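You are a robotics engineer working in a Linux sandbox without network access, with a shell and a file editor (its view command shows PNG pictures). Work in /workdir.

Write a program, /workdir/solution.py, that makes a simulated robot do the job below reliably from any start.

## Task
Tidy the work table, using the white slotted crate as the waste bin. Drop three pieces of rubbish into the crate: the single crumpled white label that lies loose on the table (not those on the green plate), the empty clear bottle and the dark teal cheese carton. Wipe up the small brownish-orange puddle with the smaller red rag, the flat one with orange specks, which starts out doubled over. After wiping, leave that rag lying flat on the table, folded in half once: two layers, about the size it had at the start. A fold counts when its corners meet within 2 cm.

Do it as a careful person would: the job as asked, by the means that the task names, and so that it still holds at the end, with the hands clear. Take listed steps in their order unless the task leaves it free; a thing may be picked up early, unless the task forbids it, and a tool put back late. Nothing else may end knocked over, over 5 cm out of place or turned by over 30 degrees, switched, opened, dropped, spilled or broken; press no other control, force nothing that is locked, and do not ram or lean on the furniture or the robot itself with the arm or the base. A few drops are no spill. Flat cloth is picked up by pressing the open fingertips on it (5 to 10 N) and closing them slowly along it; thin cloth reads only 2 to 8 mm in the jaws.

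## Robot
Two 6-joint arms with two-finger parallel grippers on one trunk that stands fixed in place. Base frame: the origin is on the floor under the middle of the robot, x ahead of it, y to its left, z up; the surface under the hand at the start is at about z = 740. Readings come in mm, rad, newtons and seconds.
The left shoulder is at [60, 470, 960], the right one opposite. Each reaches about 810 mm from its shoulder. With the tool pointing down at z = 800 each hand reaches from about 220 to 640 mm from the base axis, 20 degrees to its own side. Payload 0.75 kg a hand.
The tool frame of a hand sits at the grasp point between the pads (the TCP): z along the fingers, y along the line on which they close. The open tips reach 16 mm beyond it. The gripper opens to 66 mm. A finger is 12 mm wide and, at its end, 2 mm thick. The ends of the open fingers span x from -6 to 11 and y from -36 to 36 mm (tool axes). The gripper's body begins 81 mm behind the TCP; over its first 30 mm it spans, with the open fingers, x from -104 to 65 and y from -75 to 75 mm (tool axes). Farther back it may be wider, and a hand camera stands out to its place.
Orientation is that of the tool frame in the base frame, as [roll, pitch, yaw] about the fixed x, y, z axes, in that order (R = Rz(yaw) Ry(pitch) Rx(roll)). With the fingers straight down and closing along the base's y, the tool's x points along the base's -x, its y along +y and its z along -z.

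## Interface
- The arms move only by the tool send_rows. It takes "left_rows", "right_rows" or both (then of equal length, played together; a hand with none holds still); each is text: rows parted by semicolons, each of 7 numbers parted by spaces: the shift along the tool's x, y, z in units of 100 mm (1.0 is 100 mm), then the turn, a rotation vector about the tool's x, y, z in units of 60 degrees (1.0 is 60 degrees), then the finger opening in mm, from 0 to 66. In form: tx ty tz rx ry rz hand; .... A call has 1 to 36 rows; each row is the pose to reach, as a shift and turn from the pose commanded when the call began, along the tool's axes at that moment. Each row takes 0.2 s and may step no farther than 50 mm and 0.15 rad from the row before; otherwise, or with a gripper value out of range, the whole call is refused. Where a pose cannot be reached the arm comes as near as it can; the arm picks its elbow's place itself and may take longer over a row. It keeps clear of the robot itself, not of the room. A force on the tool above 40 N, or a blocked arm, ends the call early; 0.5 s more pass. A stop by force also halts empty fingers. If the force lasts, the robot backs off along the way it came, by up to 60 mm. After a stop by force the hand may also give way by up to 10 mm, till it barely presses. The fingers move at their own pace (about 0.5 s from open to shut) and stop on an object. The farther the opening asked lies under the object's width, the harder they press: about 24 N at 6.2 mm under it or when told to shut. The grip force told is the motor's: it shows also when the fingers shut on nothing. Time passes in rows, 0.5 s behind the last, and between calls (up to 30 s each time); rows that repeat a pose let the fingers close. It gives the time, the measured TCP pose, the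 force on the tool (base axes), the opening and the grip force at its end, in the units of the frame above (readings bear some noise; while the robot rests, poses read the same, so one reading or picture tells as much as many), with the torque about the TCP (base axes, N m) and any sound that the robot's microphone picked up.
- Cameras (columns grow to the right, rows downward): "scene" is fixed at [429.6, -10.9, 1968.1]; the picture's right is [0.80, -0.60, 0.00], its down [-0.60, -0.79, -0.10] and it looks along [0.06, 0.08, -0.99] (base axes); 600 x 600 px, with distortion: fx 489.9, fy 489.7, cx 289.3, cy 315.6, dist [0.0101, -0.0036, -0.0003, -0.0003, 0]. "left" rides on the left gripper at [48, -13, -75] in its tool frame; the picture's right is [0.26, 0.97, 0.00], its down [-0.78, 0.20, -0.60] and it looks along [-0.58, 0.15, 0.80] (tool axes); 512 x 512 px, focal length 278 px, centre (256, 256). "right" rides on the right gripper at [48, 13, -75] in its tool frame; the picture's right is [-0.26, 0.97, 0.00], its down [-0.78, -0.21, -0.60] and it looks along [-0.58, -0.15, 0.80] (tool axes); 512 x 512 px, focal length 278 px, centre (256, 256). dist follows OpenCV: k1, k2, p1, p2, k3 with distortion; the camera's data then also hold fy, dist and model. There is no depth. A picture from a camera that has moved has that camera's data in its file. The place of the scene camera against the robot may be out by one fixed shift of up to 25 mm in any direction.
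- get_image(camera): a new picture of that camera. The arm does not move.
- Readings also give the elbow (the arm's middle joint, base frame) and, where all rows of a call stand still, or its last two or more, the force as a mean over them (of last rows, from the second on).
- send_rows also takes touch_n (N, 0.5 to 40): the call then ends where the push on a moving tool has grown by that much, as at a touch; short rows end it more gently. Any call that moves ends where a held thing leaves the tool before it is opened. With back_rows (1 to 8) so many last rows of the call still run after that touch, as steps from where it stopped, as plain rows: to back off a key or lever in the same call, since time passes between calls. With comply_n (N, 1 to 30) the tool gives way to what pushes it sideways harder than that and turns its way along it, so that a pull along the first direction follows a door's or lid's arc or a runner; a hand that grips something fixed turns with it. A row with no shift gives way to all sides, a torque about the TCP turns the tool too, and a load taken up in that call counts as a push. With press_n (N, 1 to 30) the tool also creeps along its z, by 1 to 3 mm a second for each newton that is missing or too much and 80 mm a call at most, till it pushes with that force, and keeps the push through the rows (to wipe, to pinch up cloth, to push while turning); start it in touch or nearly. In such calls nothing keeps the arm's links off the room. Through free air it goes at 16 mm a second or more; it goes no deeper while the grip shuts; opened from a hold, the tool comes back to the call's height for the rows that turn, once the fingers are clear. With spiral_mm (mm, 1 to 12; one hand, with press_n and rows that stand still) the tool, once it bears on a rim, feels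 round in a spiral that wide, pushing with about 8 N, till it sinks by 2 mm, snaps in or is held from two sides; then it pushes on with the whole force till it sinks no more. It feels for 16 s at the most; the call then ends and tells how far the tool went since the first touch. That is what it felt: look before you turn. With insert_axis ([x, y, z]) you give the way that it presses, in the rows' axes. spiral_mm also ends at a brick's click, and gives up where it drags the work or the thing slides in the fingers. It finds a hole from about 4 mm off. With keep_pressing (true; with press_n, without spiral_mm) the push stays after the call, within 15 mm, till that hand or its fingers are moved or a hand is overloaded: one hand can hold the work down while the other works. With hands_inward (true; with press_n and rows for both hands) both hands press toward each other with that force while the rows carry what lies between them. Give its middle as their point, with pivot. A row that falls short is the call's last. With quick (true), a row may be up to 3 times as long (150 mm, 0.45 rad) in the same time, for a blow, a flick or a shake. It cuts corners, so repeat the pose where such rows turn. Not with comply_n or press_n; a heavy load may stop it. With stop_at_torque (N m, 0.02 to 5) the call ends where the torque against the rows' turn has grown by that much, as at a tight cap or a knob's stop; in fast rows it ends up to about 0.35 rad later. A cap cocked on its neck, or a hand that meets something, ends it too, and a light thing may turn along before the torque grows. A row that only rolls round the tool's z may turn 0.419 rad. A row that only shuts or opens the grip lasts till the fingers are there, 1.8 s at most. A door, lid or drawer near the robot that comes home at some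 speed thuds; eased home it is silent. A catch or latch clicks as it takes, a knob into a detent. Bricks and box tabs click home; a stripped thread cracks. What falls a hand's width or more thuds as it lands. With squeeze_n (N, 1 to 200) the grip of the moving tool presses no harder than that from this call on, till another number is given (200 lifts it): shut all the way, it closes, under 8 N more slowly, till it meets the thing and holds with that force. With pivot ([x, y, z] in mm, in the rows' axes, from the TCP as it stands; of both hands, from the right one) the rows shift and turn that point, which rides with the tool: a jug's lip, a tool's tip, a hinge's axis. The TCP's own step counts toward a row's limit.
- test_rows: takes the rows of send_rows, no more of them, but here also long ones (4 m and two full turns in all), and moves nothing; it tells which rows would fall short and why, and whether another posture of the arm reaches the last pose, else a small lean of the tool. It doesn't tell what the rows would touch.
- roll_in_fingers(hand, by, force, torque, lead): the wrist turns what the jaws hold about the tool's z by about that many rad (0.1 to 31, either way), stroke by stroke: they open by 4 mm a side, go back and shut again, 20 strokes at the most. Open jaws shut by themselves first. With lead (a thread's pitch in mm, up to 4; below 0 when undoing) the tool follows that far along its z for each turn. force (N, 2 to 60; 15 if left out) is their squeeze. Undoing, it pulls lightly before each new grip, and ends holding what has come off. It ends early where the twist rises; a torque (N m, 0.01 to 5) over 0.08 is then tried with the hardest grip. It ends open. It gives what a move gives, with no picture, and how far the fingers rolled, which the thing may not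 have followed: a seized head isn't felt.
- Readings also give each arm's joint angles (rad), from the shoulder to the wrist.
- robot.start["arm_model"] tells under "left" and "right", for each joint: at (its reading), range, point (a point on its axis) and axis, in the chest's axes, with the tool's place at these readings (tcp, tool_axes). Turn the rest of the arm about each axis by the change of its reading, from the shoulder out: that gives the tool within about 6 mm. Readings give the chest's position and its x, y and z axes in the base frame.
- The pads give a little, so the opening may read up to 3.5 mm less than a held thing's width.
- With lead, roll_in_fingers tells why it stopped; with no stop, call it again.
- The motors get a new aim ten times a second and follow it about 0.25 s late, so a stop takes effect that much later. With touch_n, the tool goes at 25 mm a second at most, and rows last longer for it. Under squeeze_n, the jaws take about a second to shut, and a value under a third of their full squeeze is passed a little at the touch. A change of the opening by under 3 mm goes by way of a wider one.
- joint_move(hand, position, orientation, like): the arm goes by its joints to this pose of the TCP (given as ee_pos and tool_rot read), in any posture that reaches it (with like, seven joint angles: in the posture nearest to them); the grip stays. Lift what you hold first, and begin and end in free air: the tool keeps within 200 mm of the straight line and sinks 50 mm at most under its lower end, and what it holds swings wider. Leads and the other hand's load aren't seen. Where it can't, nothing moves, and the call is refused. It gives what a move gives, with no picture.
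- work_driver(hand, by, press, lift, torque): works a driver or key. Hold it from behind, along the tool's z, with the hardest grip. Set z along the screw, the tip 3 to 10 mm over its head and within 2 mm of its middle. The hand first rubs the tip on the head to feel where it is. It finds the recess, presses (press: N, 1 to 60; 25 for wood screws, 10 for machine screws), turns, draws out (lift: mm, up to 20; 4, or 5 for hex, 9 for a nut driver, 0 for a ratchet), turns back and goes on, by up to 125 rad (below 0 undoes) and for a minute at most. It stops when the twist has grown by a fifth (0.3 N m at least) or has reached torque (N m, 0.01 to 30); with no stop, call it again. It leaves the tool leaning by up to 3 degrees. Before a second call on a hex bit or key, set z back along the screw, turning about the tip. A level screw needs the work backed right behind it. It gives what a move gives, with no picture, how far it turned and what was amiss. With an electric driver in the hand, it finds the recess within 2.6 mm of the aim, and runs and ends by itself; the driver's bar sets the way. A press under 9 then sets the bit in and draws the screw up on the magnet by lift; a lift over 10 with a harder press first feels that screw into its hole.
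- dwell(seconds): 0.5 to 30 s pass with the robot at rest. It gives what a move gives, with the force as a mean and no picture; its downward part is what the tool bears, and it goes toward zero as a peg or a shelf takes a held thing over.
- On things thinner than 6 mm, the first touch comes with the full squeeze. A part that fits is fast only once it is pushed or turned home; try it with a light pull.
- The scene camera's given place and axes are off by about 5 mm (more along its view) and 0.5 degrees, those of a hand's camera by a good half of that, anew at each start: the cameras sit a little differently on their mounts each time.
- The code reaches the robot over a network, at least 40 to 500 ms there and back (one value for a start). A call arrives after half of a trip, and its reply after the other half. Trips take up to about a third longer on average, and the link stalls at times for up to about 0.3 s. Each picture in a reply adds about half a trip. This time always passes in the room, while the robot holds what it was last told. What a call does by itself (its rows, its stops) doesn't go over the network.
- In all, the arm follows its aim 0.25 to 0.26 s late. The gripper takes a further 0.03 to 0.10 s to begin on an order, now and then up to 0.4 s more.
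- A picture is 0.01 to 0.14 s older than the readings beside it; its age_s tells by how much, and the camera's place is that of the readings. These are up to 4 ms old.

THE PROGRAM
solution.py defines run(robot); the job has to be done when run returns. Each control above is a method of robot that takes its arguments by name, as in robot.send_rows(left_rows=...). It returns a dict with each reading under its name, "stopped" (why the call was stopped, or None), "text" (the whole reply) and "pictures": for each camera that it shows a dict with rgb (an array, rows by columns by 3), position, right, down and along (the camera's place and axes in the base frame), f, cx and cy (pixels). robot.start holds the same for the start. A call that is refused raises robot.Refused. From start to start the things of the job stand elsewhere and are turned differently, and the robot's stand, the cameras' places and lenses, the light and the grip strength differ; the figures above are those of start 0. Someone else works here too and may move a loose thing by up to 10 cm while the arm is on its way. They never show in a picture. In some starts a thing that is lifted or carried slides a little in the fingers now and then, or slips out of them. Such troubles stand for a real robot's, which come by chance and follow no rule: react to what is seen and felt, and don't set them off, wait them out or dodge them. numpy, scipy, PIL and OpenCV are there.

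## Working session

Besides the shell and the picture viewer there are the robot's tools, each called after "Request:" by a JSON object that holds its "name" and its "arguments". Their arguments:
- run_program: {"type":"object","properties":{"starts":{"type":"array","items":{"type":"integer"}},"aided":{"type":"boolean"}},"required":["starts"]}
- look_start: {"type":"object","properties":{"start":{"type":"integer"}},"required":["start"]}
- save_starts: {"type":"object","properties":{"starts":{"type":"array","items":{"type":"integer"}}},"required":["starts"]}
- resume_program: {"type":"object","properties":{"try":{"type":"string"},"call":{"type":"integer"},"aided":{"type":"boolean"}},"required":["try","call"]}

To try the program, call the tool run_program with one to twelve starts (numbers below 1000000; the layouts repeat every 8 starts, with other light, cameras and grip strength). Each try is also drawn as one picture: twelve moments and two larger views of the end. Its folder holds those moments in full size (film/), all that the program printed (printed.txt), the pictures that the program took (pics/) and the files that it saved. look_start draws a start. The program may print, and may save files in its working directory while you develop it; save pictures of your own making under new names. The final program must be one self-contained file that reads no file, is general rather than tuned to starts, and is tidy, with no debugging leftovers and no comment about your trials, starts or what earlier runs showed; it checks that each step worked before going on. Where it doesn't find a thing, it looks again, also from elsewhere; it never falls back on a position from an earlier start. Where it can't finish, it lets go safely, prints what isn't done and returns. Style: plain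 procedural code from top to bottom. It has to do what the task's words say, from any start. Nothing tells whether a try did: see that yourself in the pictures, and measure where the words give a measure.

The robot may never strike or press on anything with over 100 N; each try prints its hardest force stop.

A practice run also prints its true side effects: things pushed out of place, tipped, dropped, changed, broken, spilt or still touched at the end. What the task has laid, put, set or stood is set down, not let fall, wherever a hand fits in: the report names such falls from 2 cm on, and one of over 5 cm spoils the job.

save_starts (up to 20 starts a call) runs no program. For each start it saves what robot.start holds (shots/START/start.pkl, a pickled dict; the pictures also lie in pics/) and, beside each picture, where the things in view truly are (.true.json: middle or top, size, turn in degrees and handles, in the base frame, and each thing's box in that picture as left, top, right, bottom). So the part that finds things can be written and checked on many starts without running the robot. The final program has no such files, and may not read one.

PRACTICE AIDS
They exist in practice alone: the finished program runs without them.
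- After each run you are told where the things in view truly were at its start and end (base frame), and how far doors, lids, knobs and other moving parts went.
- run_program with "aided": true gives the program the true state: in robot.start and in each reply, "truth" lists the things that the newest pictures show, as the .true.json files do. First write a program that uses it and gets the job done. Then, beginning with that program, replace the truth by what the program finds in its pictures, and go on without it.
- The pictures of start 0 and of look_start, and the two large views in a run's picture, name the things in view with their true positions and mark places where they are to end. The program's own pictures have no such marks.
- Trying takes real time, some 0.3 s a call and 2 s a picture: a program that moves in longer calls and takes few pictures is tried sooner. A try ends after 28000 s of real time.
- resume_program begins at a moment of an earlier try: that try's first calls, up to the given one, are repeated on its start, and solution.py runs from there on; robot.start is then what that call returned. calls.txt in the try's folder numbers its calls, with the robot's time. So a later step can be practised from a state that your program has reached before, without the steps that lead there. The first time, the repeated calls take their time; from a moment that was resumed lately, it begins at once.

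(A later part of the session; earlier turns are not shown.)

```bash
cd /workdir && cat p_motion.py
```

```text
"""Tidy the work table: bin the rubbish, wipe up the puddle, leave the rag folded.

Lengths are in mm and angles in degrees, in the robot's base frame. A pose is a 4 x 4 matrix.
"""
import functools
import itertools

import cv2
import numpy as np
from scipy.ndimage import binary_fill_holes
from scipy.optimize import least_squares
from scipy.spatial.transform import Rotation

TABLE = 740.0
TIP = 16.0                      # the fingertips lie this far beyond the TCP
OPEN = 66.0
UPPER_ARM, FOREARM, HAND = 305.8, 300.0, 200.0
JOINT_LOW = np.radians([-170, -85, 20, -100, 14, -170])
JOINT_HIGH = np.radians([170, 80.5, 162, 100, 124, 170])
CRATE, CRATE_INSIDE = (461.0, 323.0), (415.0, 280.0)        # sides of its rim and of its floor
CRATE_FLOOR, CRATE_TOP = TABLE + 6, TABLE + 145
BOTTLE_TOP, BOTTLE_AXIS = TABLE + 157, TABLE + 24           # standing and lying
HANDLES = (0.43, 0.55, 0.31, 0.7, 0.84)     # how far along the fold the upper layer may be pinched
CARTON_FACES = ((122, 58, 35), (122, 35, 58), (58, 35, 122))    # sides of the top face, and its height
SAFE = 955.0                    # a hand at this height passes over all on the table
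STAND_EDGE = 188.0              # the robot's own stand overhangs the table this far
WORK_MIDDLE, WORK_HALF = np.array([430.0, 90.0]), (270, 440)
CRATE_AREA_MIDDLE, CRATE_AREA_HALF = np.array([650.0, 200.0]), (260, 420)
DOWN = np.array([0.0, 0.0, -1.0])

STATE = {}                      # the robot, its last reply, and what is known of each arm
KNOWN = {}                      # where the things are


class Trouble(Exception):
    """A step cannot be done."""


# ---------------------------------------------------------------- geometry

def heading(angle):
    return np.array([np.cos(np.radians(angle)), np.sin(np.radians(angle))])


def bearing(vector):
    return np.degrees(np.arctan2(vector[1], vector[0]))


def wrap(angle, period=360):
    return (angle + period / 2) % period - period / 2


def length(vector):
    return float(np.linalg.norm(vector))


def turning(vector):
    return Rotation.from_rotvec(vector, degrees=True).as_matrix()


def make_pose(point, axes):
    pose = np.eye(4)
    pose[:3, :3], pose[:3, 3] = axes, point
    return pose


def pose_at(xy, z, yaw, lean=(0, 0)):
    """Fingers down, hand camera looking along `yaw`; the fingers then lean along the vector `lean`."""
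    axes = turning([lean[1], -lean[0], 0]) @ turning([0, 0, yaw]) @ np.diag([-1.0, 1.0, -1.0])
    return make_pose([xy[0], xy[1], z], axes)


def shifted(pose, xy=(0, 0), z=0):
    return make_pose(pose[:3, 3] + [xy[0], xy[1], z], pose[:3, :3])


def joints(hand, pose):
    """Waist, upper arm, elbow and wrist angles for a pose, be they within their limits or not."""
    axes = STATE[hand]['twist'].T @ pose[:3, :3]
    x, y, z = pose[:3, 3] - HAND * axes[:, 2] - STATE[hand]['shoulder']
    cosine = np.clip((x * x + y * y + z * z - UPPER_ARM ** 2 - FOREARM ** 2) / (2 * UPPER_ARM * FOREARM), -1, 1)
    bend = np.arccos(cosine)
    upper = np.arctan2(np.hypot(x, y), z) - np.arctan2(FOREARM * np.sin(bend), UPPER_ARM + FOREARM * cosine)
    waist = np.arctan2(y, x)
    wrist = Rotation.from_euler('ZY', [waist, upper + bend]).inv() * Rotation.from_matrix(axes)
    return np.r_[waist, upper, bend, wrist.as_euler('ZYZ')]


def allowed(angles):
    return np.all((angles > JOINT_LOW) & (angles < JOINT_HIGH))


def pose_of_joints(hand, angles):
    waist, upper, bend = angles[:3]
    forearm = Rotation.from_euler('ZY', [waist, upper + bend])
    tool = forearm * Rotation.from_euler('ZYZ', angles[3:])
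    point = (Rotation.from_euler('ZY', [waist, upper]).apply([0, 0, UPPER_ARM])
             + forearm.apply([0, 0, FOREARM]) + tool.apply([0, 0, HAND]))
    return make_pose(STATE[hand]['shoulder'] + point, STATE[hand]['twist'] @ tool.as_matrix())


def outward(hand, xy):
    return bearing(np.asarray(xy) - STATE[hand]['shoulder'][:2])


def can_reach(hand, pose, spare):
    """Whether the arm can take the pose, and one a little farther out and lower too."""
    farther = shifted(pose, spare * heading(outward(hand, pose[:2, 3])), -spare)
    return allowed(joints(hand, pose)) and allowed(joints(hand, farther))


# ---------------------------------------------------------------- motion

def begin(robot):
    STATE.update(robot=robot, reply=robot.start, white={})
    KNOWN.clear()
    KNOWN.update({'binned': [], 'seen in crate': set(), 'not done': {}})
    for hand in ('left', 'right'):
        shoulder = np.add(robot.start['chest position'], robot.start['arm_model'][hand]['point'][1])
        STATE[hand] = {'shoulder': shoulder, 'twist': np.eye(3), 'mount': np.zeros(3), 'lag': np.zeros(3),
                       'grip': width(hand), 'brightest': 0}
        STATE[hand]['aim'] = measured(hand)
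        STATE[hand]['in_camera'] = np.linalg.inv(camera_pose(robot.start['pictures'][hand])) @ measured(hand)


def camera_pose(picture):
    return make_pose(picture['position'], np.transpose([picture['right'], picture['down'], picture['along']]))


def measured(hand):
    axes = Rotation.from_euler('xyz', STATE['reply'][hand + '_tool_rot']).as_matrix()
    return make_pose(STATE['reply'][hand + '_ee_pos'], STATE[hand]['twist'] @ axes)


def place(hand):
    return np.array(STATE['reply'][hand + '_ee_pos'])


def width(hand):
    return STATE['reply'][hand + '_grip_width']


def aim(hand):
    return STATE[hand]['aim']


def play(hand, poses, grip=None, hold=0, **options):
    """Send the hand through the poses while the fingers go to `grip`. True if nothing stopped it."""
    arm = STATE[hand]
    grips = np.linspace(arm['grip'], arm['grip'] if grip is None else grip, len(poses) + 1)[1:]
    steps = list(zip(poses, grips)) + [(poses[-1], grips[-1])] * hold
    sunk = 0.0
    for first in range(0, len(steps), 24):
        batch = [(shifted(pose, z=sunk), opening) for pose, opening in steps[first:first + 24]]
        axes = arm['twist'].T @ arm['aim'][:3, :3]
        rows = [np.r_[axes.T @ (pose - arm['aim'])[:3, 3] / 100,
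                      Rotation.from_matrix(arm['aim'][:3, :3].T @ pose[:3, :3]).as_rotvec(degrees=True) / 60,
                      np.clip(opening, 0, OPEN)] for pose, opening in batch]
        if 'press_n' in options:
            options['insert_axis'] = (axes.T @ DOWN).tolist()
        text = ';'.join(' '.join(f'{value:.5f}' for value in row) for row in rows)
        reply = STATE['reply'] = STATE['robot'].send_rows(**{hand + '_rows': text}, **options)
        arm['aim'], arm['grip'] = batch[-1]
        if reply['stopped'] or 'out of reach' in reply['text']:
            arm['aim'] = measured(hand)
            return False
        if 'press_n' in options:
            creep = place(hand)[2] - 16 - arm['aim'][2, 3]      # pressing leaves the aim under the hand
            arm['aim'], sunk = shifted(arm['aim'], z=creep), sunk + creep
    return True


def slide(hand, goal, grip=None, step=30, rows=1, **options):
    """Move in a straight line, at most `step` mm a row."""
    start = aim(hand)
    shift = (goal - start)[:3, 3]
    turn = Rotation.from_matrix(goal[:3, :3] @ start[:3, :3].T).as_rotvec(degrees=True)
    count = int(np.ceil(max(rows, length(shift) / step, length(turn) / 7)))
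    poses = [make_pose(start[:3, 3] + share * shift, turning(share * turn) @ start[:3, :3])
             for share in np.arange(1, count + 1) / count]
    return play(hand, poses, grip, **options)


def nudge(hand, xy=(0, 0), z=0, **options):
    return slide(hand, shifted(aim(hand), xy, z), **options)


def swing(hand, goal, grip=None, step=40):
    """Move through free air by the joints, no lower than the straight line."""
    first, last = joints(hand, aim(hand)), joints(hand, goal)
    for count in range(1, 200):
        poses = [aim(hand)]
        for share in np.arange(1, count + 1) / count:
            pose = pose_of_joints(hand, first + share * (last - first))
            poses.append(shifted(pose, z=max(0, aim(hand)[2, 3] * (1 - share) + goal[2, 3] * share - pose[2, 3])))
        if all(length((b - a)[:3, 3]) < step and length((b - a)[:3, :3]) < 0.19 for a, b in zip(poses, poses[1:])):
            break
    return play(hand, poses[1:], grip)


def press(hand, force):
    """Creep straight down until the fingertips bear with this force."""
    for turn in range(5):
        height = place(hand)[2]
        nudge(hand, rows=8, press_n=force)
        if turn and abs(place(hand)[2] - height) < 0.7:
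            break


def rise(hand, height, **options):
    """Let off the sideways lag of the joints, then go straight up."""
    here = place(hand)
    slide(hand, make_pose([here[0], here[1], aim(hand)[2, 3]], aim(hand)[:3, :3]))
    return slide(hand, make_pose(here + [0, 0, height + 8], aim(hand)[:3, :3]), **options)


def tips_on(xy, z, yaw, lean=(0, 0)):
    """The pose that puts the middle of the fingertips at this place."""
    pose = pose_at(xy, z, yaw, lean)
    return make_pose(pose[:3, 3] - TIP * pose[:3, 2], pose[:3, :3])


def against_creep(hand, pose, creep):
    """The shift that makes up for the soft arm, which slips outwards by `creep` as it goes straight down."""
    return -creep * heading(outward(hand, pose[:2, 3]))


def come_down(hand, pose, clearance, within=1.5):
    """Arrive this far above the pose. Coming in along the same slope each time, the joints trail alike."""
    arm, out = STATE[hand], outward(hand, pose[:2, 3])
    run_in = -14 * heading(out) + 10 * heading(out + 90)
    for _ in range(4):
        goal = shifted(pose, arm['lag'][:2], clearance + arm['lag'][2])
        slide(hand, shifted(goal, run_in, 42))
        if not slide(hand, goal, step=15):
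            return False
        miss = pose[:3, 3] + [0, 0, clearance] - place(hand)
        arm['lag'] = np.clip(arm['lag'] + miss, -16, 16)
        if length(miss[:2]) < within and abs(miss[2]) < 7:
            break
    return True
```

```bash
cd /workdir && cat p_rag.py
```

```text
# ---------------------------------------------------------------- wiping and folding

def cloth_shade(colours):
    return redness(colours).clip(0.25, 1) - 0.25


def with_maps(rag):
    """The rag with maps of its silhouette and of its specks, in cells of 1 mm."""
    grid = plot(rag['middle'], 170, 1.0)
    colours = np.nan_to_num(from_above(rag['view'], grid, rag['z']))
    cloth = cv2.fillPoly(np.zeros(grid.shape[:2], np.uint8), [np.int32(np.round(rag['outline'] - grid[0, 0]))], 1)
    cloth = grown(grown(cloth, 9), -9)
    share = colours[..., 1] / (colours[..., 0] + 0.05)
    specks = grown(cloth, -3) * (share - np.median(share[cloth]) - 0.04).clip(0, 0.15)
    return dict(rag, corner=grid[0, 0], silhouette=blur(cloth, 2), specks=np.sqrt(blur(specks, 2)))


def sample(rag, feature, grid):
    return cv2.remap(rag[feature], np.float32(grid - rag['corner']), None, cv2.INTER_LINEAR)


def in_rag(rag, points):
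    """Places as distances along the fold and from it."""
    return (points - rag['origin']) @ np.array([rag['along'], rag['across']]).T


def fold_marks(rag):
    """The near and far corners of both layers, and a handle for each on the upper layer's edge."""
    middle = rag['origin'] + rag['long'] / 2 * rag['along'] + 65 * rag['across']
    edge = flap_edge(rag['view'], plot(middle, (rag['long'] / 2 + 8, 45), 0.5, rag['angle']))
    outline, traced = in_rag(rag, rag['outline']), in_rag(rag, edge)
    share = traced[:, 0] / rag['long']
    near, far = traced[abs(share - 0.13) < 0.06], traced[share > 0.8]
    handles = [edge[abs(share - wanted) < 0.03] for wanted in HANDLES]
    if min(map(len, [near, far, *handles])) < 2:
        raise Trouble('the upper layer of the rag does not show')
    under = [outline[np.argmax(outline @ [-1, 0.8])] + [1, -1], outline[np.argmax(outline @ [1, 0.8])] + [2, 0]]
    over = [near[np.argmax(near @ [-0.42, 1])] - [4, 7], far[np.argmax(far @ [1, 1])] - [0, 3]]     # less the shadow
    under, over = (rag['origin'] + corners @ np.array([rag['along'], rag['across']]) for corners in (under, over))
    slopes = [np.clip(wrap(bearing(part[-1] - part[0]) - rag['angle']), -20, 20) for part in handles]
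    return {'under': under, 'over': over, 'handles': [part.mean(axis=0) for part in handles],
            'headings': rag['angle'] + np.array(slopes), 'edge': traced}


def follow(rag, marks, latest, feature, band, spot, radius, guess, turns, reach=36):
    """Where a piece of the rag round `spot` is in a later view, and how far it has turned.

    The piece is cut to a band of distances beyond the upper layer's edge.
    """
    image = sample(latest, feature, plot(guess, radius + reach, 1.0, rag['angle']))
    unlikely = 0.15 / radius * np.linalg.norm(plot(np.zeros(2), reach + 0.5, 1.0) + 0.5, axis=-1)
    best = (-1, guess, 0)
    for turn in turns:
        piece = plot(spot, radius, 1.0, rag['angle'] - turn)
        along, across = np.moveaxis(in_rag(rag, piece), -1, 0)
        over_edge = across - np.interp(along, *marks['edge'].T)
        mask = (over_edge > band[0]) & (over_edge < band[1]) & (across > 8)
        mask = np.float32(mask & (np.linalg.norm(piece - spot, axis=-1) < radius))
        fit = cv2.matchTemplate(image, sample(rag, feature, piece), cv2.TM_CCOEFF_NORMED, mask=mask)
        _, score, _, (column, row) = cv2.minMaxLoc(np.nan_to_num(fit, posinf=0, neginf=0).clip(-1, 1) - unlikely)
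        if score > best[0]:
            best = (score, guess + (column - reach) * rag['along'] - (row - reach) * rag['across'], turn)
    return best[1:]


def carried(points, old, new, turn):
    return new + (np.array(points) - old) @ turning([0, 0, turn])[:2, :2].T


def marks_now(rag, marks, latest):
    """The marks, followed into a later view: the lower layer by its outline, the upper one by its specks.

    Each layer is matched as a whole first, and then piece by piece, since it bends.
    """
    track = functools.partial(follow, with_maps(rag), marks, with_maps(latest))
    middle, flap = marks['under'].mean(axis=0), marks['over'].mean(axis=0)
    moved, turned = latest['centre'] - rag['centre'], wrap(latest['angle'] - rag['angle'], 180)
    at, turn = track('silhouette', (-12, 99), middle, 125, middle + moved, turned + np.arange(-15, 16, 1.5))
    pieces = zip(((-40, 99), (26, 99)), marks['under'], (50, 105), carried(marks['under'], middle, at, turn))
    under = [track('silhouette', *piece, turn + np.arange(-12, 13, 2), 20)[0] for piece in pieces]
    at, turn = track('specks', (-99, 1), flap, 110, flap + moved + 8 * rag['across'], turned + np.arange(-24, 13, 2))
    spots = [*marks['over'], *marks['handles']]
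    places, turns = zip(*(track('specks', (-99, 1), spot, 64, guess, turn + np.arange(-12, 13, 1.5), 16)
                          for spot, guess in zip(spots, carried(spots, flap, at, turn))))
    return {'under': np.array(under), 'over': np.array(places[:2]), 'handles': places[2:],
            'headings': marks['headings'] + turns[2:]}


def land(hand, view, spot, pose, opening, force, within):
    """Press the fingertips on the rag, checking from close by that they are at the spot."""
    go_above(hand, pose, 65, opening)
    come_down(hand, pose, 24, 4)
    shift = drift(view, look(hand), spot, TABLE + 3, cloth_shade)
    for _ in range(3):
        if shift is None or length(shift) > 32:
            break
        come_down(hand, shifted(pose, shift + against_creep(hand, pose, 2.5)), 18)
        press(hand, force)
        now = drift(view, look(hand), spot, TABLE + 3, cloth_shade)
        if now is None:
            break
        miss = pose[:2, 3] + now - place(hand)[:2]
        if length(miss @ pose[:2, :2] * [0.5, 1]) < within:
            return True
        shift = shift + miss
        rise(hand, 25, step=10)
    go_clear(hand)
    return False


def still_wet(hand, puddle):
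    """What is left of the puddle; None if the table is clean there."""
    view = watch(hand, puddle['middle'], TABLE, 290)
    grid = plot(puddle['middle'], puddle['long'] / 2 + 30, 0.75)
    colours = blur(from_above(view, grid), 1)
    table = np.isfinite(colours[..., 0]) & ~grown(redness(colours) > 0.25, 8)
    wet = grown(grown(table & (tan(colours) > np.percentile(tan(colours)[table], 30) + 0.07), -2), 2)
    return dict(puddle, middle=grid[wet].mean(axis=0)) if wet.sum() * 0.75 ** 2 > 40 else None


def wipe_puddle():
    """Press on the rag and draw it flat, broadside on, right over the puddle."""
    hand = 'right'
    rag = seek(hand, find_rag)
    if rag is None:
        raise Trouble('the small rag was not found')
    calibrate(hand, rag, find_rag, cloth_shade, 20, slope=0.015)        # it is thicker at the fold
    puddle = seek(hand, find_puddle)
    if puddle is None:
        raise Trouble('the puddle was not found')
    for _ in range(5):
        rag = KNOWN['rag'] = seek(hand, find_rag, rag)
        if rag is None:
            raise Trouble('the small rag was not found')
        centre = rag['centre']
        broadside = bearing(puddle['middle'] - centre) - wrap(bearing(puddle['middle'] - centre) - rag['angle'] + 90, 180)
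        way = heading(broadside + np.clip(wrap(bearing(puddle['middle'] - centre) - broadside) * 0.75, -30, 30))
        offsets = rag['outline'] - centre
        lane = offsets[abs(offsets @ heading(bearing(way) + 90)) < 20] @ way
        spot = centre + min(36, lane.max() - 20) * way
        stroke = way * ((puddle['middle'] - centre) @ way - lane.min() + puddle['long'] / 2)
        yaw = outward(hand, spot) + wrap(rag['angle'] + 90 - outward(hand, spot), 180)
        pose, opening = best_grip(hand, 'rag', np.r_[spot, TABLE], TIP, [(yaw, 24, 0)])
        if not land(hand, rag['view'], spot, pose, opening, 4, 6):
            continue
        goal = place(hand)[:2] + stroke
        for _ in range(3):
            if nudge(hand, goal - place(hand)[:2], step=10, press_n=4):
                break
            press(hand, 4)
        go_clear(hand)
        rag = KNOWN['rag'] = dict(rag, middle=rag['middle'] + stroke)
        puddle = still_wet(hand, puddle)
        if puddle is None:
            return
    raise Trouble('some of the puddle is left')


def pull_upper_layer(hand, view, handle, angle, pull, roll):
    """Pinch the free edge of the upper layer and draw it along just over the lower one.

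    One finger presses on the layer and pushes its edge against the other, which `roll` lifts a little.
    Returns how many layers the pinch held, or None if the fingers could not be set on the edge.
    """
    outwards = heading(angle - 90)
    yaw = outward(hand, handle) + wrap(angle - outward(hand, handle), 180)
    poses = (tips_on(handle, TABLE, yaw, roll * outwards + lean * heading(yaw)) for lean in range(0, 40, 4))
    pose = next((pose for pose in poses if can_reach(hand, pose, 10)), None)
    if pose is None or not land(hand, view, handle, pose, 20, 3, 2.2):
        return None
    shut(hand, 3)
    layers = 0 if not holds(hand) or STATE['reply'][hand + '_grip_force'] < 4 else 1 if width(hand) < 1.65 else 2
    goal = place(hand) + np.r_[pull, 6]
    rise(hand, 2, step=5)
    for _ in range(9 if layers == 1 else 0):
        miss = goal - place(hand)
        if length(miss[:2]) < 2 or not holds(hand):
            break
        nudge(hand, 0.6 * miss[:2], 0.5 * miss[2], step=4)
    nudge(hand, grip=20, rows=5)
    go_clear(hand)
    return layers


def fold_rag():
    """Bring the corners of the upper layer onto those of the lower one."""
    hand, roll, fresh = 'right', 4, sorted(2 * list(range(len(HANDLES))))
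    rag = latest = seek(hand, find_rag, KNOWN.get('rag'))
    if rag is None:
        raise Trouble('the small rag was not found')
    marks = now = fold_marks(rag)
    for attempt in range(12):
        near, far = now['under'] - now['over']
        if length(near) < 18 and length(far) < 16:
            return
        if not fresh:
            break
        which = fresh[0] if length(near) > 17 else max(fresh, key=HANDLES.__getitem__)
        gap = near + (far - near) * (HANDLES[which] - 0.13) / 0.83
        pull = 0.52 * (gap @ rag['along']) * rag['along'] + 0.85 * (gap @ rag['across']) * rag['across']
        layers = pull_upper_layer(hand, latest['view'], now['handles'][which], now['headings'][which], pull, roll)
        latest = seek(hand, find_rag, latest)
        if latest is None:
            raise Trouble('the small rag was not found again')
        now = marks_now(rag, marks, latest)
        fresh.remove(which)
        if layers and which in fresh:       # pinched again at its crease, the cloth comes up with both layers
            fresh.remove(which)
        roll = np.clip(roll + {0: -1.2, 2: 1.5}.get(layers, 0), 1.5, 6)
    raise Trouble(f'the corners of the rag are {length(near):.0f} and {length(far):.0f} mm apart')


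# ---------------------------------------------------------------- the job

def let_go(hand):
    """Put down what the hand holds, and take the hand out of the way."""
    if holds(hand) and STATE[hand]['grip'] < 1:
        for _ in range(4):
            height = place(hand)[2]
            press(hand, 4)
            if place(hand)[2] > height - 10:
                break
        nudge(hand, grip=OPEN, rows=10)
    go_clear(hand)
    swing(hand, rest_pose(hand), OPEN)


def attempt(what, hand, step, *arguments):
    """Do one step. If it fails, note why and let go safely."""
    try:
        step(*arguments)
        KNOWN['not done'].pop(what, None)
    except (Trouble, STATE['robot'].Refused, ValueError, cv2.error) as trouble:
        KNOWN['not done'][what] = trouble
        let_go(hand)
    return what not in KNOWN['not done']


def run(robot):
    begin(robot)
    rubbish = [('label', find_label, take_label), ('bottle', find_bottle, take_bottle),
               ('carton', find_carton, take_carton)]
    try:
        attempt('looking over the table', 'left', survey)
        for _ in range(2):      # a piece that was hemmed in may be free once the others are gone
            rubbish = [piece for piece in rubbish if not attempt(f'binning the {piece[0]}', 'left', bin_rubbish, *piece)]
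        attempt('parking the left arm', 'left', park, 'left')
        attempt('wiping up the puddle', 'right', wipe_puddle)
        attempt('folding the rag', 'right', fold_rag)
        attempt('parking the right arm', 'right', park, 'right')
    except robot.Refused as refusal:
        KNOWN['not done']['all later steps, since an arm cannot be moved clear'] = refusal
    for what, why in KNOWN['not done'].items():
        print(f'Not done: {what}: {why}')
```

```bash
cd /workdir && cat p_job.py
```

```text
# ---------------------------------------------------------------- searching

def travel(hand, goal, grip=None):
    """Go to a pose through free air."""
    if goal is None:
        raise Trouble('the place is out of reach')
    if not any(swing(hand, goal, grip) for _ in range(3)):
        raise Trouble(f'the {hand} arm is held up')


def rest_pose(hand):
    side = 1 if hand == 'left' else -1
    return pose_at([310, 540 * side], 1020, 15 * side)


def park(hand):
    travel(hand, rest_pose(hand))


def watch(hand, xy, z, height, angle=None):
    """Look at a place from above, with a line of heading `angle` across the picture."""
    yaw = outward(hand, xy) if angle is None else across_picture(hand, xy, angle)
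    pose = watch_pose(hand, xy, z, height, yaw)
    if pose is None:
        pose = watch_pose(hand, xy, z, height, outward(hand, xy))
    travel(hand, pose, OPEN)
    return look(hand)


def wide_views(hand):
    """The scene camera's view with the arm out of the way, then the hand's views from across the table."""
    park(hand)
    yield look('scene')
    side = 1 if hand == 'left' else -1
    for x, y in ((300, 240), (300, -20), (420, -20), (420, 240), (540, 240), (520, 20), (220, 150), (380, 480)):
        yield watch(hand, np.array([x, y * side]), TABLE, 385, 90)


def off_crate(things):
    crate = KNOWN.get('crate')
    return [thing for thing in things if not crate or beyond(thing['middle'], crate['middle'], crate['angle'], CRATE) > 0]


def seek(hand, finder, hint=None):
    """Find a thing on the table and look at it from straight above; None if it is nowhere."""
    tried = []
    for view in itertools.chain([None] if hint else [], wide_views(hand)):
        for guess in [hint] if view is None else off_crate(finder(view, WORK_MIDDLE, WORK_HALF)):
            if any(length(guess['middle'] - spot) < 20 for spot in tried):
                continue
            for within in (12, 20, 30):
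                height = max(TABLE + 295 - guess['z'], 215)
                angle = guess['angle'] if guess['long'] > 65 else None
                if watch_pose(hand, guess['middle'], guess['z'], height, outward(hand, guess['middle'])) is None:
                    break
                close = watch(hand, guess['middle'], guess['z'], height, angle)
                found = off_crate(finder(close, guess['middle'], 130 + guess['long'] / 2))
                if not found:
                    break
                if length(found[0]['middle'] - guess['middle']) < within:
                    return dict(found[0], view=close)
                guess = found[0]
            if view is not None:
                tried.append(guess['middle'])
    return None


def calibrate(hand, thing, finder, shade, border, slope=0):
    """Learn the camera's mount and the hand's tilt from two views of a flat thing."""
    for offset, camera_z in ((55, TABLE + 295), (45, TABLE + 330)):
        spots = [thing['middle'] + side * heading(thing['angle']) for side in (-offset, offset)]
        views = [watch(hand, spot, thing['z'], camera_z - thing['z'], thing['angle']) for spot in spots]
        find_fingertips(views[-1])
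        if level(hand, views, thing, finder, shade, border, slope):
            return


def watch_crate(middle):
    """Look at the crate's floor, most of all at the near half. None if it is out of reach."""
    out = outward('left', middle)
    spot = middle - 70 * heading(out)
    return None if watch_pose('left', spot, CRATE_FLOOR, 360, out) is None else watch('left', spot, CRATE_FLOOR, 360)


def locate_crate():
    """Find the crate's rim, then make sure of its middle from close by."""
    for view in wide_views('left'):
        crate = find_crate(view, CRATE_AREA_MIDDLE, CRATE_AREA_HALF)
        close = crate and watch_crate(crate['middle'])
        hub = find_hub(close, crate['middle']) if close else None
        if hub is not None:
            KNOWN['crate'] = dict(crate, middle=hub, view=close, in_scene=crate if view['camera'] == 'scene' else None)
            return
    raise Trouble('the crate was not found')


def crate_has_gained(name):
    """Whether something new darkens the crate's floor since it was last looked at."""
    crate = KNOWN['crate']
    before, crate['view'] = crate['view'], watch_crate(crate['middle']) or crate['view']
    grid = plot(crate['middle'], np.divide(CRATE_INSIDE, 2) - 8, 1.0, crate['angle'])
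    shades = np.log([from_above(view, grid, CRATE_FLOOR).mean(axis=-1) + 0.05 for view in (before, crate['view'])])
    shades[:, np.isnan(shades).any(axis=0)] = np.nan
    old, new = (np.nan_to_num(blur(shade, 2) - blur(shade, 25)) for shade in shades)
    limit = cv2.erode(old, disc(4)) - 0.08
    nudges = itertools.product(range(-16, 17, 4), repeat=2)
    darker = min((new < np.roll(limit, shift, (0, 1)) for shift in nudges), key=np.sum)
    if name == 'label':     # it does not roll away from where it is laid
        darker &= np.linalg.norm(grid - KNOWN['binned'][-1][0], axis=-1) < 75
    return darker.sum() > 110


def crate_has_moved():
    """Whether the scene camera shows the crate elsewhere than before; if so, follow it."""
    crate = KNOWN['crate']
    old = crate['in_scene']
    new = old and find_crate(look('scene'), old['middle'], 130)
    if not new or new['score'] < 0.6 * old['score']:
        return False
    shift = new['middle'] - old['middle']
    if length(shift) < 14 and abs(wrap(new['angle'] - old['angle'], 180)) < 5:
        return False
    crate.update(middle=crate['middle'] + shift, angle=new['angle'], in_scene=new)
    KNOWN['binned'] = [(spot + shift, top) for spot, top in KNOWN['binned']]
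    return True


# ---------------------------------------------------------------- room for the hand

def fence(middle, angle, sides, heights, margin):
    """Points round a rectangle at these heights: rows of x, y, z and the distance to keep."""
    corners = [middle + (a * sides[0] * heading(angle) + b * sides[1] * heading(angle + 90)) / 2
               for a, b in ((1, 1), (-1, 1), (-1, -1), (1, -1), (1, 1))]
    ring = np.concatenate([np.linspace(a, b, int(length(b - a) / 10) + 2) for a, b in zip(corners, corners[1:])])
    return np.concatenate([np.c_[ring, np.tile([z, margin], (len(ring), 1))] for z in heights])


def column(xy, top, margin):
    return np.array([[*xy, z, margin] for z in np.arange(top, TABLE, -15)])


def crate_walls(margin):
    crate = KNOWN['crate']
    rings = [(CRATE, CRATE_TOP)] + [(np.add(CRATE_INSIDE, 16 - depth / 9), CRATE_TOP - depth) for depth in range(0, 130, 15)]
    return np.concatenate([fence(crate['middle'], crate['angle'], sides, [z], margin) for sides, z in rings])


def obstacles(but):
    """What the hand has to keep clear of while it takes one thing."""
    parts = [np.array([[STAND_EDGE, y, z, 15] for y in range(-600, 600, 20) for z in (770, 800, 833)])]
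    if 'crate' in KNOWN:
        parts.append(crate_walls(20))
    carton, bottle = (KNOWN.get(name) if name != but else None for name in ('carton', 'bottle'))
    if carton:
        parts.append(fence(carton['middle'], carton['angle'], carton['sides'], np.arange(carton['z'], TABLE, -20), 7))
    if bottle and bottle['lying']:
        parts.append(fence(*lying_body(bottle), [TABLE + 20, TABLE + 45], 7))
    elif bottle:
        parts.append(np.r_[column(bottle['middle'], BOTTLE_TOP - 17, 35), column(bottle['middle'], BOTTLE_TOP - 55, 43)])
    return parts


def lying_body(bottle):
    return bottle['middle'] + 70 * heading(bottle['angle']), bottle['angle'], (158, 50)


def clearance(pose, opening, points, load=None):
    """The room that the gripper, and what it holds, has beyond the distance to keep from the points."""
    half = opening / 2
    boxes = [((-8, -half - 5, -10), (11, half + 5, TIP)), ((-22, -half - 24, -45), (18, half + 24, -10)),
             ((-40, -half - 42, -75), (27, half + 42, -45)), ((-104, -75, -111), (65, 75, -75)),
             ((-22, -24, -230), (20, 24, -111))]
    if load is not None:
        boxes.append((load.min(axis=0), load.max(axis=0)))
    low, high = np.array(boxes).transpose(1, 0, 2)[:, :, None]
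    local = (points[:, :3] - pose[:3, 3]) @ pose[:3, :3]
    return (np.maximum(low - local, local - high).max(axis=2) - points[:, 3]).min()


def best_grip(hand, name, point, depth, choices):
    """Of the choices (yaw, opening, cost), the most upright grip that is in reach and has room."""
    others = [points[np.linalg.norm(points[:, :2] - point[:2], axis=1) < 260] for points in obstacles(name)]
    options = [(cost + abs(lean) + 4 * abs(roll), yaw, opening, lean, roll)
               for yaw, opening, cost in choices for lean in range(-40, 41, 4) for roll in (0, -6, 6, -12, 12)]
    best = (np.inf, None, None)
    for cost, yaw, opening, lean, roll in sorted(options):
        if cost >= best[0]:
            break
        pose = pose_at(point, point[2], yaw, lean * heading(yaw) + roll * heading(yaw + 90))
        pose[:3, 3] -= depth * pose[:3, 2]
        short = [0] + [max(0, -clearance(pose, opening, points)) for points in others if len(points)]
        cost += 4 * sum(short)
        if max(short) < 12 and cost < best[0] and all(can_reach(hand, shifted(pose, z=up), 10) for up in (0, 100)):
            best = (cost, pose, opening)
    if best[1] is None:
        raise Trouble(f'there is no room to take the {name}')
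    return best[1:]


def raised(hand, pose, angle):
    """The pose with the whole arm swung up about the shoulder."""
    shoulder = STATE[hand]['shoulder']
    turn = turning(np.r_[angle * heading(outward(hand, pose[:2, 3]) - 90), 0])
    return make_pose(shoulder + turn @ (pose[:3, 3] - shoulder), turn @ pose[:3, :3])


def lowest(pose, load):
    return pose[2, 3] + (load @ pose[2, :3]).min()


def below(pose, load):
    return (pose[:3, 3] + pose[:3, :3] @ load.mean(axis=0))[:2]


def pose_in_crate(hand, load, drops, least_lean):
    """A pose that holds the load low over the crate's floor, clear of the walls and of what lies there.

    Each of the drops is a height over the floor, the least room for it, and its cost.
    """
    crate = KNOWN['crate']
    points = np.concatenate([crate_walls(0)] + [column(spot, top - 30, 30) for spot, top in KNOWN['binned']])
    best = (-np.inf, None)
    for spot in plot(crate['middle'], np.divide(CRATE, 2) - 75, 16, crate['angle']).reshape(-1, 2):
        yaw = outward(hand, spot)
        leaning = [(lean, pose_at(spot, 0, yaw, lean * heading(yaw))) for lean in range(least_lean, 55, 3)]
        for (height, needed, cost), (spare, stretch) in itertools.product(drops, ((16, 0), (3, 10))):
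            poses = ((lean, shifted(pose, z=CRATE_FLOOR + height - lowest(pose, load))) for lean, pose in leaning)
            lean, pose = next((option for option in poses if can_reach(hand, option[1], spare)), (0, None))
            if pose is None:
                continue
            near = points[np.linalg.norm(points[:, :2] - (pose[:2, 3] - 90 * pose[:2, 2]), axis=1) < 230]
            footprint = np.float32(pose[:3, 3] + load @ pose[:3, :3].T)[:, :2]
            room = -beyond(footprint, crate['middle'], crate['angle'], CRATE_INSIDE).max() - 12
            if len(near):
                room = min(room, *(clearance(raised(hand, pose, up), 50, near, load) for up in (0, 3, 6, 10)))
            hull = cv2.convexHull(footprint.copy())
            apart = sum(min(-cv2.pointPolygonTest(hull, other.tolist(), True), 55) for other, _ in KNOWN['binned'])
            score = min(room, 30) + 2 * min(room, 8) + 0.9 * apart - 0.35 * lean - cost - stretch
            if room > needed and score > best[0]:
                best = (score, pose)
    if best[1] is None:
        raise Trouble('the crate is out of reach')
    return best[1]


# ---------------------------------------------------------------- taking and binning

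def holds(hand):
    return 0.15 < width(hand) < OPEN - 3


def clear_above(hand, pose, top, load=np.array([[0, 0, TIP]])):
    """The pose over this one that has the fingertips, or the load, above `top`; straight up where it can be."""
    while lowest(pose, load) < top:
        higher = shifted(pose, z=10)
        pose = higher if can_reach(hand, higher, 4) else raised(hand, pose, 1)
    return pose


def go_above(hand, pose, height, grip):
    """Go to a place at least so high over the pose, passing above all that stands on the table."""
    travel(hand, clear_above(hand, pose, max(pose[2, 3] + height, SAFE) - TIP - 5), grip)


def go_clear(hand, load=np.array([[0, 0, TIP]])):
    """Lift the hand, and its load, above all that stands on the table."""
    rise(hand, 25, step=12)
    slide(hand, clear_above(hand, aim(hand), SAFE - TIP, load), step=25)


def shut(hand, force):
    """Close the fingertips slowly along what they press on."""
    for _ in range(4):
        if nudge(hand, grip=0, rows=8, hold=3, press_n=force):
            return
        STATE[hand]['grip'] = width(hand)


def box_points(pose, middle, angle, sides, top):
    """The corners of a thing that stands on the table, in the axes of the hand that grips it."""
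    corners = fence(middle, angle, sides, [TABLE, top], 0)[:, :3]
    return (corners - pose[:3, 3]) @ pose[:3, :3]


def take_label(hand, label):
    """Press the fingertips on the label and pinch it up. Held down so, it cannot spring away as it buckles."""
    choices = [(label['angle'] + turn, 26, 0.12 * abs(wrap(turn, 180))) for turn in range(0, 360, 10)]
    pose, opening = best_grip(hand, 'label', np.r_[label['middle'], TABLE], TIP, choices)
    bearing_part = 2.5 - 6 * np.clip(pose[2, 0] / 0.2, -1, 1)       # leaning fingertips touch with one corner
    pose = shifted(pose, -bearing_part * pose[:2, 0])
    go_above(hand, pose, 120, OPEN)
    shift = label_shift(label, look(hand)) if come_down(hand, pose, 55, 5) else None
    if shift is None:
        return None
    nudge(hand, grip=opening, z=30)
    if not come_down(hand, shifted(pose, shift + against_creep(hand, pose, 2.5)), 24, 2):
        return None
    press(hand, 5)
    if place(hand)[2] > pose[2, 3] + 14:
        return None
    shut(hand, 5)
    return np.array([[x, y, z] for x in (-12, 12) for y in (-10, 10) for z in (0, TIP)])


def take_bottle(hand, bottle):
    """Grip the bottle by its cap, or by its body where it lies with the cap close to the crate."""
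    out, crate = outward(hand, bottle['middle']), KNOWN['crate']
    if bottle['lying']:
        spots = [bottle['middle'] + along * heading(bottle['angle']) for along in (2, 60, 110)]
        spot = max(spots, key=lambda spot: min(beyond(spot, crate['middle'], crate['angle'], CRATE), 80))
        point, hover = np.r_[spot, BOTTLE_AXIS], 72
        choices = [(yaw, OPEN, abs(wrap(yaw - out)) / 20) for yaw in (bottle['angle'], bottle['angle'] + 180)]
    else:
        point, hover = np.r_[bottle['middle'], BOTTLE_TOP - 12], 62
        choices = [(out + turn, OPEN, abs(turn) / 10) for turn in range(-90, 91, 30)]
    pose, _ = best_grip(hand, 'bottle', point, 0, choices)
    go_above(hand, pose, 110, OPEN)
    come_down(hand, pose, hover, 5)
    caps = (lying_caps if bottle['lying'] else upright_caps)(look(hand), bottle['middle'], 90)
    shifts = [cap['middle'] - bottle['middle'] for cap in caps if length(cap['middle'] - bottle['middle']) < 25]
    if not shifts:
        return None
    shift = np.median(shifts, axis=0)
    pose = shifted(pose, shift)
    if not (come_down(hand, pose, hover - 30, 3) and lower(hand, pose)):
        return None
    nudge(hand, grip=0, rows=5, hold=3)
    gripped = shifted(measured(hand), -shift)
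    if bottle['lying']:     # it may swing down in the fingers
        return np.r_[box_points(gripped, *lying_body(bottle), TABLE + 48), [[0, 0, 150]]]
    return box_points(gripped, bottle['middle'], out, (50, 50), BOTTLE_TOP)


def take_carton(hand, carton):
    """Grip the carton across its width, which only just fits between the fingers."""
    out, depth = outward(hand, carton['middle']), min(carton['z'] - TABLE - 9, 36)
    choices = [(yaw, OPEN, abs(wrap(yaw - out)) / 20) for yaw in (carton['angle'], carton['angle'] + 180)]
    pose, _ = best_grip(hand, 'carton', np.r_[carton['middle'], carton['z'] - depth], TIP, choices)
    go_above(hand, pose, 140, OPEN)
    come_down(hand, pose, depth + 32, 4)
    shift = drift(carton['view'], look(hand), carton['middle'], carton['z'], print_shade)
    if shift is None:
        return None
    pose = shifted(pose, shift + against_creep(hand, pose, 4.5))
    for aside in (0, 3, -3):
        if come_down(hand, shifted(pose, aside * pose[:2, 1]), depth + 16, 1.5) and lower(hand, pose):
            nudge(hand, grip=0, rows=4, hold=3)
            return box_points(measured(hand), carton['middle'] + shift, carton['angle'], carton['sides'], carton['z'])
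        rise(hand, 20, step=10)
    return None


def lower(hand, pose):
    """Go straight down to the pose's height. False if the fingers land on something."""
    for _ in range(3):
        miss = pose[2, 3] - place(hand)[2]
        if miss > -4:
            return True
        if not nudge(hand, z=miss, step=8) or aim(hand)[2, 3] < place(hand)[2] - 26:
            break
    return place(hand)[2] < pose[2, 3] + 7


def put_in_crate(hand, name, load):
    """Carry the load over the crate, lower it and let go. False if it is lost on the way.

    Crushed paper springs away when it falls, and may be too thin to feel: it is always laid on the floor.
    """
    paper = name == 'label'
    drops = (((0, -28, 0), (40, -10, 120), (160, 5, 200)) if paper else
             ((25, 20, 0), (60, 18, 4), (100, 14, 11), (165, 8, 22)))
    for tries_left in (2, 1, 0):
        if not (paper or holds(hand)):
            return False
        pose = pose_in_crate(hand, load, drops, 36 if paper else 0)
        path = [shifted(pose, z=16 if paper else 0)]
        while lowest(path[0], load) < SAFE - TIP:
            path.insert(0, raised(hand, path[0], 1.5))
        travel(hand, path[0])
        if tries_left and (crate_has_moved() or not (paper or holds(hand))):
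            continue
        if play(hand, path) or not tries_left or place(hand)[2] < path[-1][2, 3] + 40:
            break
        slide(hand, path[0], step=20)
    arrived = holds(hand)
    if paper:
        press(hand, 3)
    STATE[hand]['grip'] = min(width(hand), 56)
    nudge(hand, grip=30 if paper else OPEN, rows=8, hold=1)
    nudge(hand, grip=48 if paper else OPEN, rows=3)
    KNOWN['binned'].append((below(pose, load), BOTTLE_TOP + 6 if name == 'bottle' else TABLE + 45))
    for _ in range(3):
        back = [pose for pose in path[::-1] if pose[2, 3] > aim(hand)[2, 3]] or path[:1]
        if slide(hand, back[0], step=10) and play(hand, back):
            break
    return arrived


def bin_rubbish(name, finder, take):
    """Take one piece of rubbish to the crate; if it is missed or lost, look for it again."""
    hand = 'left'
    if 'crate' not in KNOWN:
        locate_crate()
    for _ in range(6):
        thing = KNOWN[name] = seek(hand, finder, KNOWN.get(name))
        if thing is None and name in KNOWN['seen in crate']:
            return
        if thing is None:
            raise Trouble(f'the {name} is neither on the table nor to be seen in the crate')
        load = take(hand, thing)
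        if load is None:
            go_clear(hand)
            continue
        go_clear(hand, load)
        if not holds(hand) and (name != 'label' or finder(look(hand), thing['middle'], 110)):
            continue
        arrived = put_in_crate(hand, name, load)
        gained = crate_has_gained(name)
        if name == 'label' and not gained:      # it may cling to a finger
            nudge(hand, grip=0, rows=4)
            put_in_crate(hand, name, load)
            gained = crate_has_gained(name)
        if gained:
            KNOWN['seen in crate'].add(name)
            if arrived or name == 'label':
                KNOWN[name] = None
                return
    raise Trouble(f'the {name} could not be carried to the crate')


def survey():
    """Set up the left hand's camera, and find the crate and the things round the label."""
    park('right')
    carton = seek('left', find_carton)
    if carton:
        calibrate('left', carton, find_carton, print_shade, -6)
    locate_crate()
    find_fingertips(KNOWN['crate']['view'])
    KNOWN['carton'] = seek('left', find_carton, carton)
    KNOWN['bottle'] = seek('left', find_bottle)
```

```bash
cd /workdir && cat p_vision.py
```

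```text
# ---------------------------------------------------------------- cameras

def look(camera):
    """Take a picture. Its colours are scaled so that the table's white is 1."""
    picture = STATE['robot'].get_image(camera=camera)['pictures'][camera]
    colours = np.float32(picture['rgb'])
    view = {'camera': camera, 'position': np.array(picture['position']),
            'axes': np.array([picture['right'], picture['down'], picture['along']]),
            'lens': np.array([[picture['f'], 0, picture['cx'] - 0.5],
                              [0, picture.get('fy', picture['f']), picture['cy'] - 0.5], [0, 0, 1]]),
            'dist': np.array(picture.get('dist', np.zeros(5)), float), 'colours': colours}
    if camera != 'scene':
        tool = camera_pose(picture) @ STATE[camera]['in_camera']
        view.update(tcp=tool[:3, 3], tool=tool[:3, :3])
    if camera not in STATE['white']:
        samples = from_above(view, plot([430, 0], 230, 5)) if camera == 'scene' else colours[::4, ::4]
        samples = samples[np.isfinite(samples[..., 0])]
        darkest = samples.min(axis=1)
        STATE['white'][camera] = np.median(samples[darkest >= np.percentile(darkest, 70)], axis=0)
    view['colours'] = colours / STATE['white'][camera]
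    if camera != 'scene':
        if width(camera) > OPEN - 1:
            STATE[camera]['brightest'] = np.maximum(STATE[camera]['brightest'], view['colours'].max(axis=2))
        hide_fingers(view, width(camera))
    return view


def hide_fingers(view, opening):
    tool = STATE[view['camera']]['twist'] @ view['tool']
    sections = ((TIP, (-7, 10), (-1, 4)), (-48, (-30, 20), (-1, 44)), (-76, (-60, -5), (-1, 50)))
    for side in (1, -1):
        corners = [[x, side * (opening / 2 + y), z] for z, xs, ys in sections for x in xs for y in ys]
        hull = cv2.convexHull(np.int32(pixels(view, view['tcp'] + corners @ tool.T)))
        cv2.fillConvexPoly(view['colours'], hull, (np.nan,) * 3)


def stance(view):
    """Place and axes of the camera, put right by what has been learnt of its arm."""
    if view['camera'] == 'scene':
        return view['position'], view['axes']
    arm = STATE[view['camera']]
    lever = view['position'] - view['tcp'] + view['tool'] @ arm['mount']
    return view['tcp'] + arm['twist'] @ lever, view['axes'] @ arm['twist'].T


def pixels(view, points):
    position, axes = stance(view)
    x, y, depth = np.moveaxis((points - position) @ axes.T, -1, 0)
    depth = np.where(depth > 10, depth, np.nan)
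    x, y = x / depth, y / depth
    square = x * x + y * y
    scale = 1 + square * (view['dist'][0] + square * view['dist'][1])
    return np.stack([x * scale, y * scale], axis=-1) * np.diag(view['lens'])[:2] + view['lens'][:2, 2]


def plot(middle, half, step, angle=0):
    """A grid of places round `middle`. Its columns run along the heading `angle`."""
    half = np.broadcast_to(half, 2)
    along, across = np.meshgrid(np.arange(-half[0], half[0], step), np.arange(-half[1], half[1], step))
    return middle + along[..., None] * heading(angle) + across[..., None] * heading(angle + 90)


def search_grid(middle, half):
    """The spacing and the grid for a search: coarse for the whole table, fine for a part of it."""
    step = 1.5 if np.max(half) > 300 else 0.75
    return step, plot(middle, half, step)


def from_above(view, grid, z=TABLE):
    """The colours that the view has at the grid's places at height z; NaN outside the picture."""
    points = np.dstack([grid, np.broadcast_to(z, grid.shape[:2])])
    where = np.nan_to_num(pixels(view, points), nan=-9).clip(-9, 9999).astype(np.float32)
    return cv2.remap(view['colours'], where, None, cv2.INTER_LINEAR, borderValue=(np.nan,) * 3)


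def blur(image, sigma):
    """Smooth the part of the image that was seen."""
    seen = np.isfinite(image)
    total, weight = (cv2.GaussianBlur(np.float32(part), (0, 0), sigma) for part in (np.nan_to_num(image), seen))
    return np.where(seen, total / (weight + 1e-6), np.nan).astype(np.float32)


def disc(radius):
    return cv2.getStructuringElement(cv2.MORPH_ELLIPSE, (2 * int(radius) + 1,) * 2)


def grown(mask, radius):
    """The mask grown by so many cells, or shrunk if the radius is negative."""
    return (cv2.dilate if radius > 0 else cv2.erode)(np.uint8(mask), disc(abs(radius))) > 0


def patches(mask, grid):
    """The mask's connected parts with their holes filled, largest first."""
    cell = length(grid[0, 1] - grid[0, 0]) ** 2
    found = []
    for contour in cv2.findContours(np.uint8(mask), cv2.RETR_EXTERNAL, cv2.CHAIN_APPROX_NONE)[0]:
        if len(contour) > 8:
            inside = cv2.drawContours(np.zeros(mask.shape, np.uint8), [contour], 0, 1, -1) > 0
            outline = np.float32(grid[contour[:, 0, 1], contour[:, 0, 0]])
            middle, sides, angle = cv2.minAreaRect(outline)
            found.append({'mask': inside, 'outline': outline, 'area': inside.sum() * cell,
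                          'middle': np.array(middle), 'centre': grid[inside].mean(axis=0),
                          'long': max(sides), 'short': min(sides),
                          'angle': angle if sides[0] > sides[1] else angle + 90})
    return sorted(found, key=lambda patch: -patch['area'])


def surround(patch, step, inner, outer):
    """The mask of the band between these two distances from a patch."""
    distance = step * cv2.distanceTransform(np.uint8(~patch['mask']), cv2.DIST_L2, 3)
    return (distance > inner) & (distance < outer)


def watch_pose(hand, xy, z, height, yaw):
    """The pose that shows a place, clear of the fingers, from a camera that high above it."""
    out = heading(outward(hand, xy))
    for lean in range(0, 56, 2):
        axes = pose_at(xy, z, yaw, lean * out)[:3, :3]
        sight = axes @ [-0.135, 0, 1]
        pose = make_pose(np.r_[xy, z] + sight * height / sight[2] - axes @ [48, 0, -75], axes)
        if can_reach(hand, pose, 10):
            return pose
    return None


def across_picture(hand, xy, angle):
    """The outward yaw that lays a line of this heading across the hand camera's picture."""
    out = outward(hand, xy)
    return out + wrap(angle + (105 if hand == 'right' else 75) - out, 180)


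def find_fingertips(view):
    """Learn how the camera sits on its mount from the open fingertips, which are dark in all its pictures."""
    arm = STATE[view['camera']]
    finger = grown(grown(blur(arm['brightest'], 0.8) < 0.55, -1), 1)
    rows, columns = np.nonzero(finger)
    dark = np.c_[columns, rows]
    tips = view['tcp'] + np.array([[6, -OPEN / 2, TIP], [6, OPEN / 2, TIP]]) @ (arm['twist'] @ view['tool']).T
    seen = []
    for expected, inward in zip(pixels(view, tips), (1, -1)):
        near = dark[np.linalg.norm(dark - expected, axis=1) < 36]
        if not 150 < len(near) < 2600:
            return
        seen.append(near[np.argmax(near @ [0.7 * inward, -1])])

    def miss(mount):
        arm['mount'] = mount
        return np.r_[(pixels(view, tips) - seen).ravel(), 0.3 * mount]

    before = arm['mount']
    fit = least_squares(miss, np.zeros(3))
    arm['mount'] = fit.x if np.abs(fit.fun[:4]).max() < 4 and length(fit.x) < 13 else before


def level(hand, views, thing, finder, shade, border, slope):
    """Learn the hand's true tilt from two views of a flat thing: a tilt strains one against the other.

    The piece that is compared reaches `border` beyond the thing, whose top sinks by `slope` across it.
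    """
    arm = STATE[hand]
    before, match = arm['twist'], 0
    offsets = plot(np.zeros(2), np.array([thing['long'], thing['short']]) / 2 + border + 16, 0.5, thing['angle'])
    z = thing['z'] + slope * offsets @ heading(thing['angle'] + 90)
    for _ in range(3):
        found = [finder(view, thing['middle'], thing['long'] / 2 + 80) for view in views]
        if not all(found):
            break
        first, second = (np.nan_to_num(shade(from_above(view, seen[0]['middle'] + offsets, z)))
                         for view, seen in zip(views, found))
        first = first[32:-32, 32:-32]
        shift = cv2.minMaxLoc(cv2.matchTemplate(second, first, cv2.TM_CCOEFF_NORMED))[3]
        warp = np.float32([[1, 0, shift[0]], [0, 1, shift[1]]])
        try:
            match, warp = cv2.findTransformECC(first, second, warp, cv2.MOTION_AFFINE, (3, 80, 1e-6), None, 5)
        except cv2.error:
            match = 0
            break
        one, other = (stance(view)[0] for view in views)
        strain = complex(warp[0, 0] - warp[1, 1], warp[0, 1] + warp[1, 0]) * complex(*heading(2 * thing['angle']))
        tilt = np.degrees(1) * strain * ((one[2] + other[2]) / 2 - thing['z']) / complex(*(other - one)[:2])
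        arm['twist'] = turning([tilt.imag, -tilt.real, 0]) @ arm['twist']
    if match < 0.85 or arm['twist'][2, 2] < np.cos(np.radians(9)):
        arm['twist'] = before
        return False
    arm['aim'] = make_pose(arm['aim'][:3, 3], arm['twist'] @ before.T @ arm['aim'][:3, :3])
    return True


# ---------------------------------------------------------------- rag and puddle

def redness(colours):
    return (colours[..., 0] - colours[..., 1:].max(axis=-1)) / (colours[..., 0] + 0.1)


def tan(colours):
    return (colours[..., 0] - colours[..., 2]) / (colours[..., 0] + 0.1)


def find_rag(view, middle, half):
    """Flat red rags, smallest first: the outline, and the end and heading of the straight, folded edge."""
    _, grid = search_grid(middle, half)
    colours = from_above(view, grid, TABLE + 3)
    found = []
    for patch in patches(grown(grown(redness(colours) > 0.4, -2), 2), grid):
        if 7000 < patch['area'] < 24000 and 150 < patch['long'] < 260 and patch['short'] < 125:
            outline = patch['outline']
            sides = []
            for angle in (patch['angle'], patch['angle'] + 180):
                depth = outline @ heading(angle - 90)
                sides.append((outline[depth < depth.min() + 6], angle))
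            edge, angle = max(sides, key=lambda side: len(side[0]))
            line = cv2.fitLine(edge, cv2.DIST_HUBER, 0, 0.01, 0.01).ravel()
            angle += wrap(bearing(line) - angle, 180)
            along, across = heading(angle), heading(angle - 90)
            origin = line[2:] + along * ((outline - line[2:]) @ along).min()
            found.append(dict(patch, angle=angle, along=along, across=across, origin=origin, z=TABLE + 3))
    return sorted(found, key=lambda rag: rag['area'])


def bare(colours):
    """Where the colours are those of the bare table, in light or in shade."""
    return (np.ptp(colours, axis=-1) < 0.1) & (colours.min(axis=-1) > 0.55)


def find_puddle(view, middle, half):
    """Small brownish patches that have bare table round them, nearest first."""
    step, grid = search_grid(middle, half)
    colours = blur(from_above(view, grid), 1)
    wet = (tan(colours) > 0.09) & (redness(colours) > -0.02) & (redness(colours) < 0.25) & (colours[..., 1] > 0.35)
    found = []
    for patch in patches(grown(grown(grown(wet, 3 / step), -5 / step), 2 / step), grid):
        if 500 < patch['area'] < 4000 and patch['long'] < 90:
            if bare(colours)[surround(patch, step, 6, 14)].mean() > 0.6:
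                found.append(dict(patch, z=TABLE))
    return sorted(found, key=lambda patch: length(patch['middle'] - middle))


def flap_edge(view, grid):
    """The free edge of the rag's upper layer, a thin dark line along the grid: rows of x, y."""
    colours = from_above(view, grid, TABLE + 3)
    cloth = grown(redness(colours) > 0.2, -5)
    speck = grown(redness(blur(colours, 1)) < np.median(redness(colours)[cloth]) - 0.05, 2)
    weight = np.float32(cloth & ~speck)
    light = weight * np.log(np.nan_to_num(colours[..., 0]) + 0.02)
    wide, thin = (cv2.GaussianBlur(light, (0, 0), 3, sigmaY=sigma)
                  / (cv2.GaussianBlur(weight, (0, 0), 3, sigmaY=sigma) + 1e-3) for sigma in (6, 1.2))
    score = np.clip((wide - thin) * weight, -0.01, 0.03)
    steps = np.zeros(score.shape, int)
    total = score[:, 0]
    for column in range(1, score.shape[1]):
        options = np.stack([np.r_[-9, total[:-1]] - 0.003, total, np.r_[total[1:], -9] - 0.003])
        steps[:, column], total = options.argmax(axis=0) - 1, options.max(axis=0) + score[:, column]
    row, edge = int(total.argmax()), []
    for column in range(score.shape[1] - 1, -1, -1):
        if cloth[row, column]:
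            edge.append(grid[row, column])
        row += steps[row, column]
    return np.array(edge[::-1])


def drift(old, new, spot, z, shade):
    """How far what lies round a spot is in the new view from where the old one has it; None if unlike."""
    around, near = (blur(shade(from_above(view, plot(spot, half, 0.5), z)), 1.5)
                    for view, half in ((old, 95), (new, 60)))
    seen = grown(np.isfinite(near), -3)
    if seen.sum() < 5000:
        return None
    cost = cv2.matchTemplate(np.nan_to_num(around), np.nan_to_num(near), cv2.TM_SQDIFF, mask=np.float32(seen))
    least, _, where, _ = cv2.minMaxLoc(cost / seen.sum())
    return 35 - 0.5 * np.array(where) if least < 0.3 * near[seen].var() else None
```

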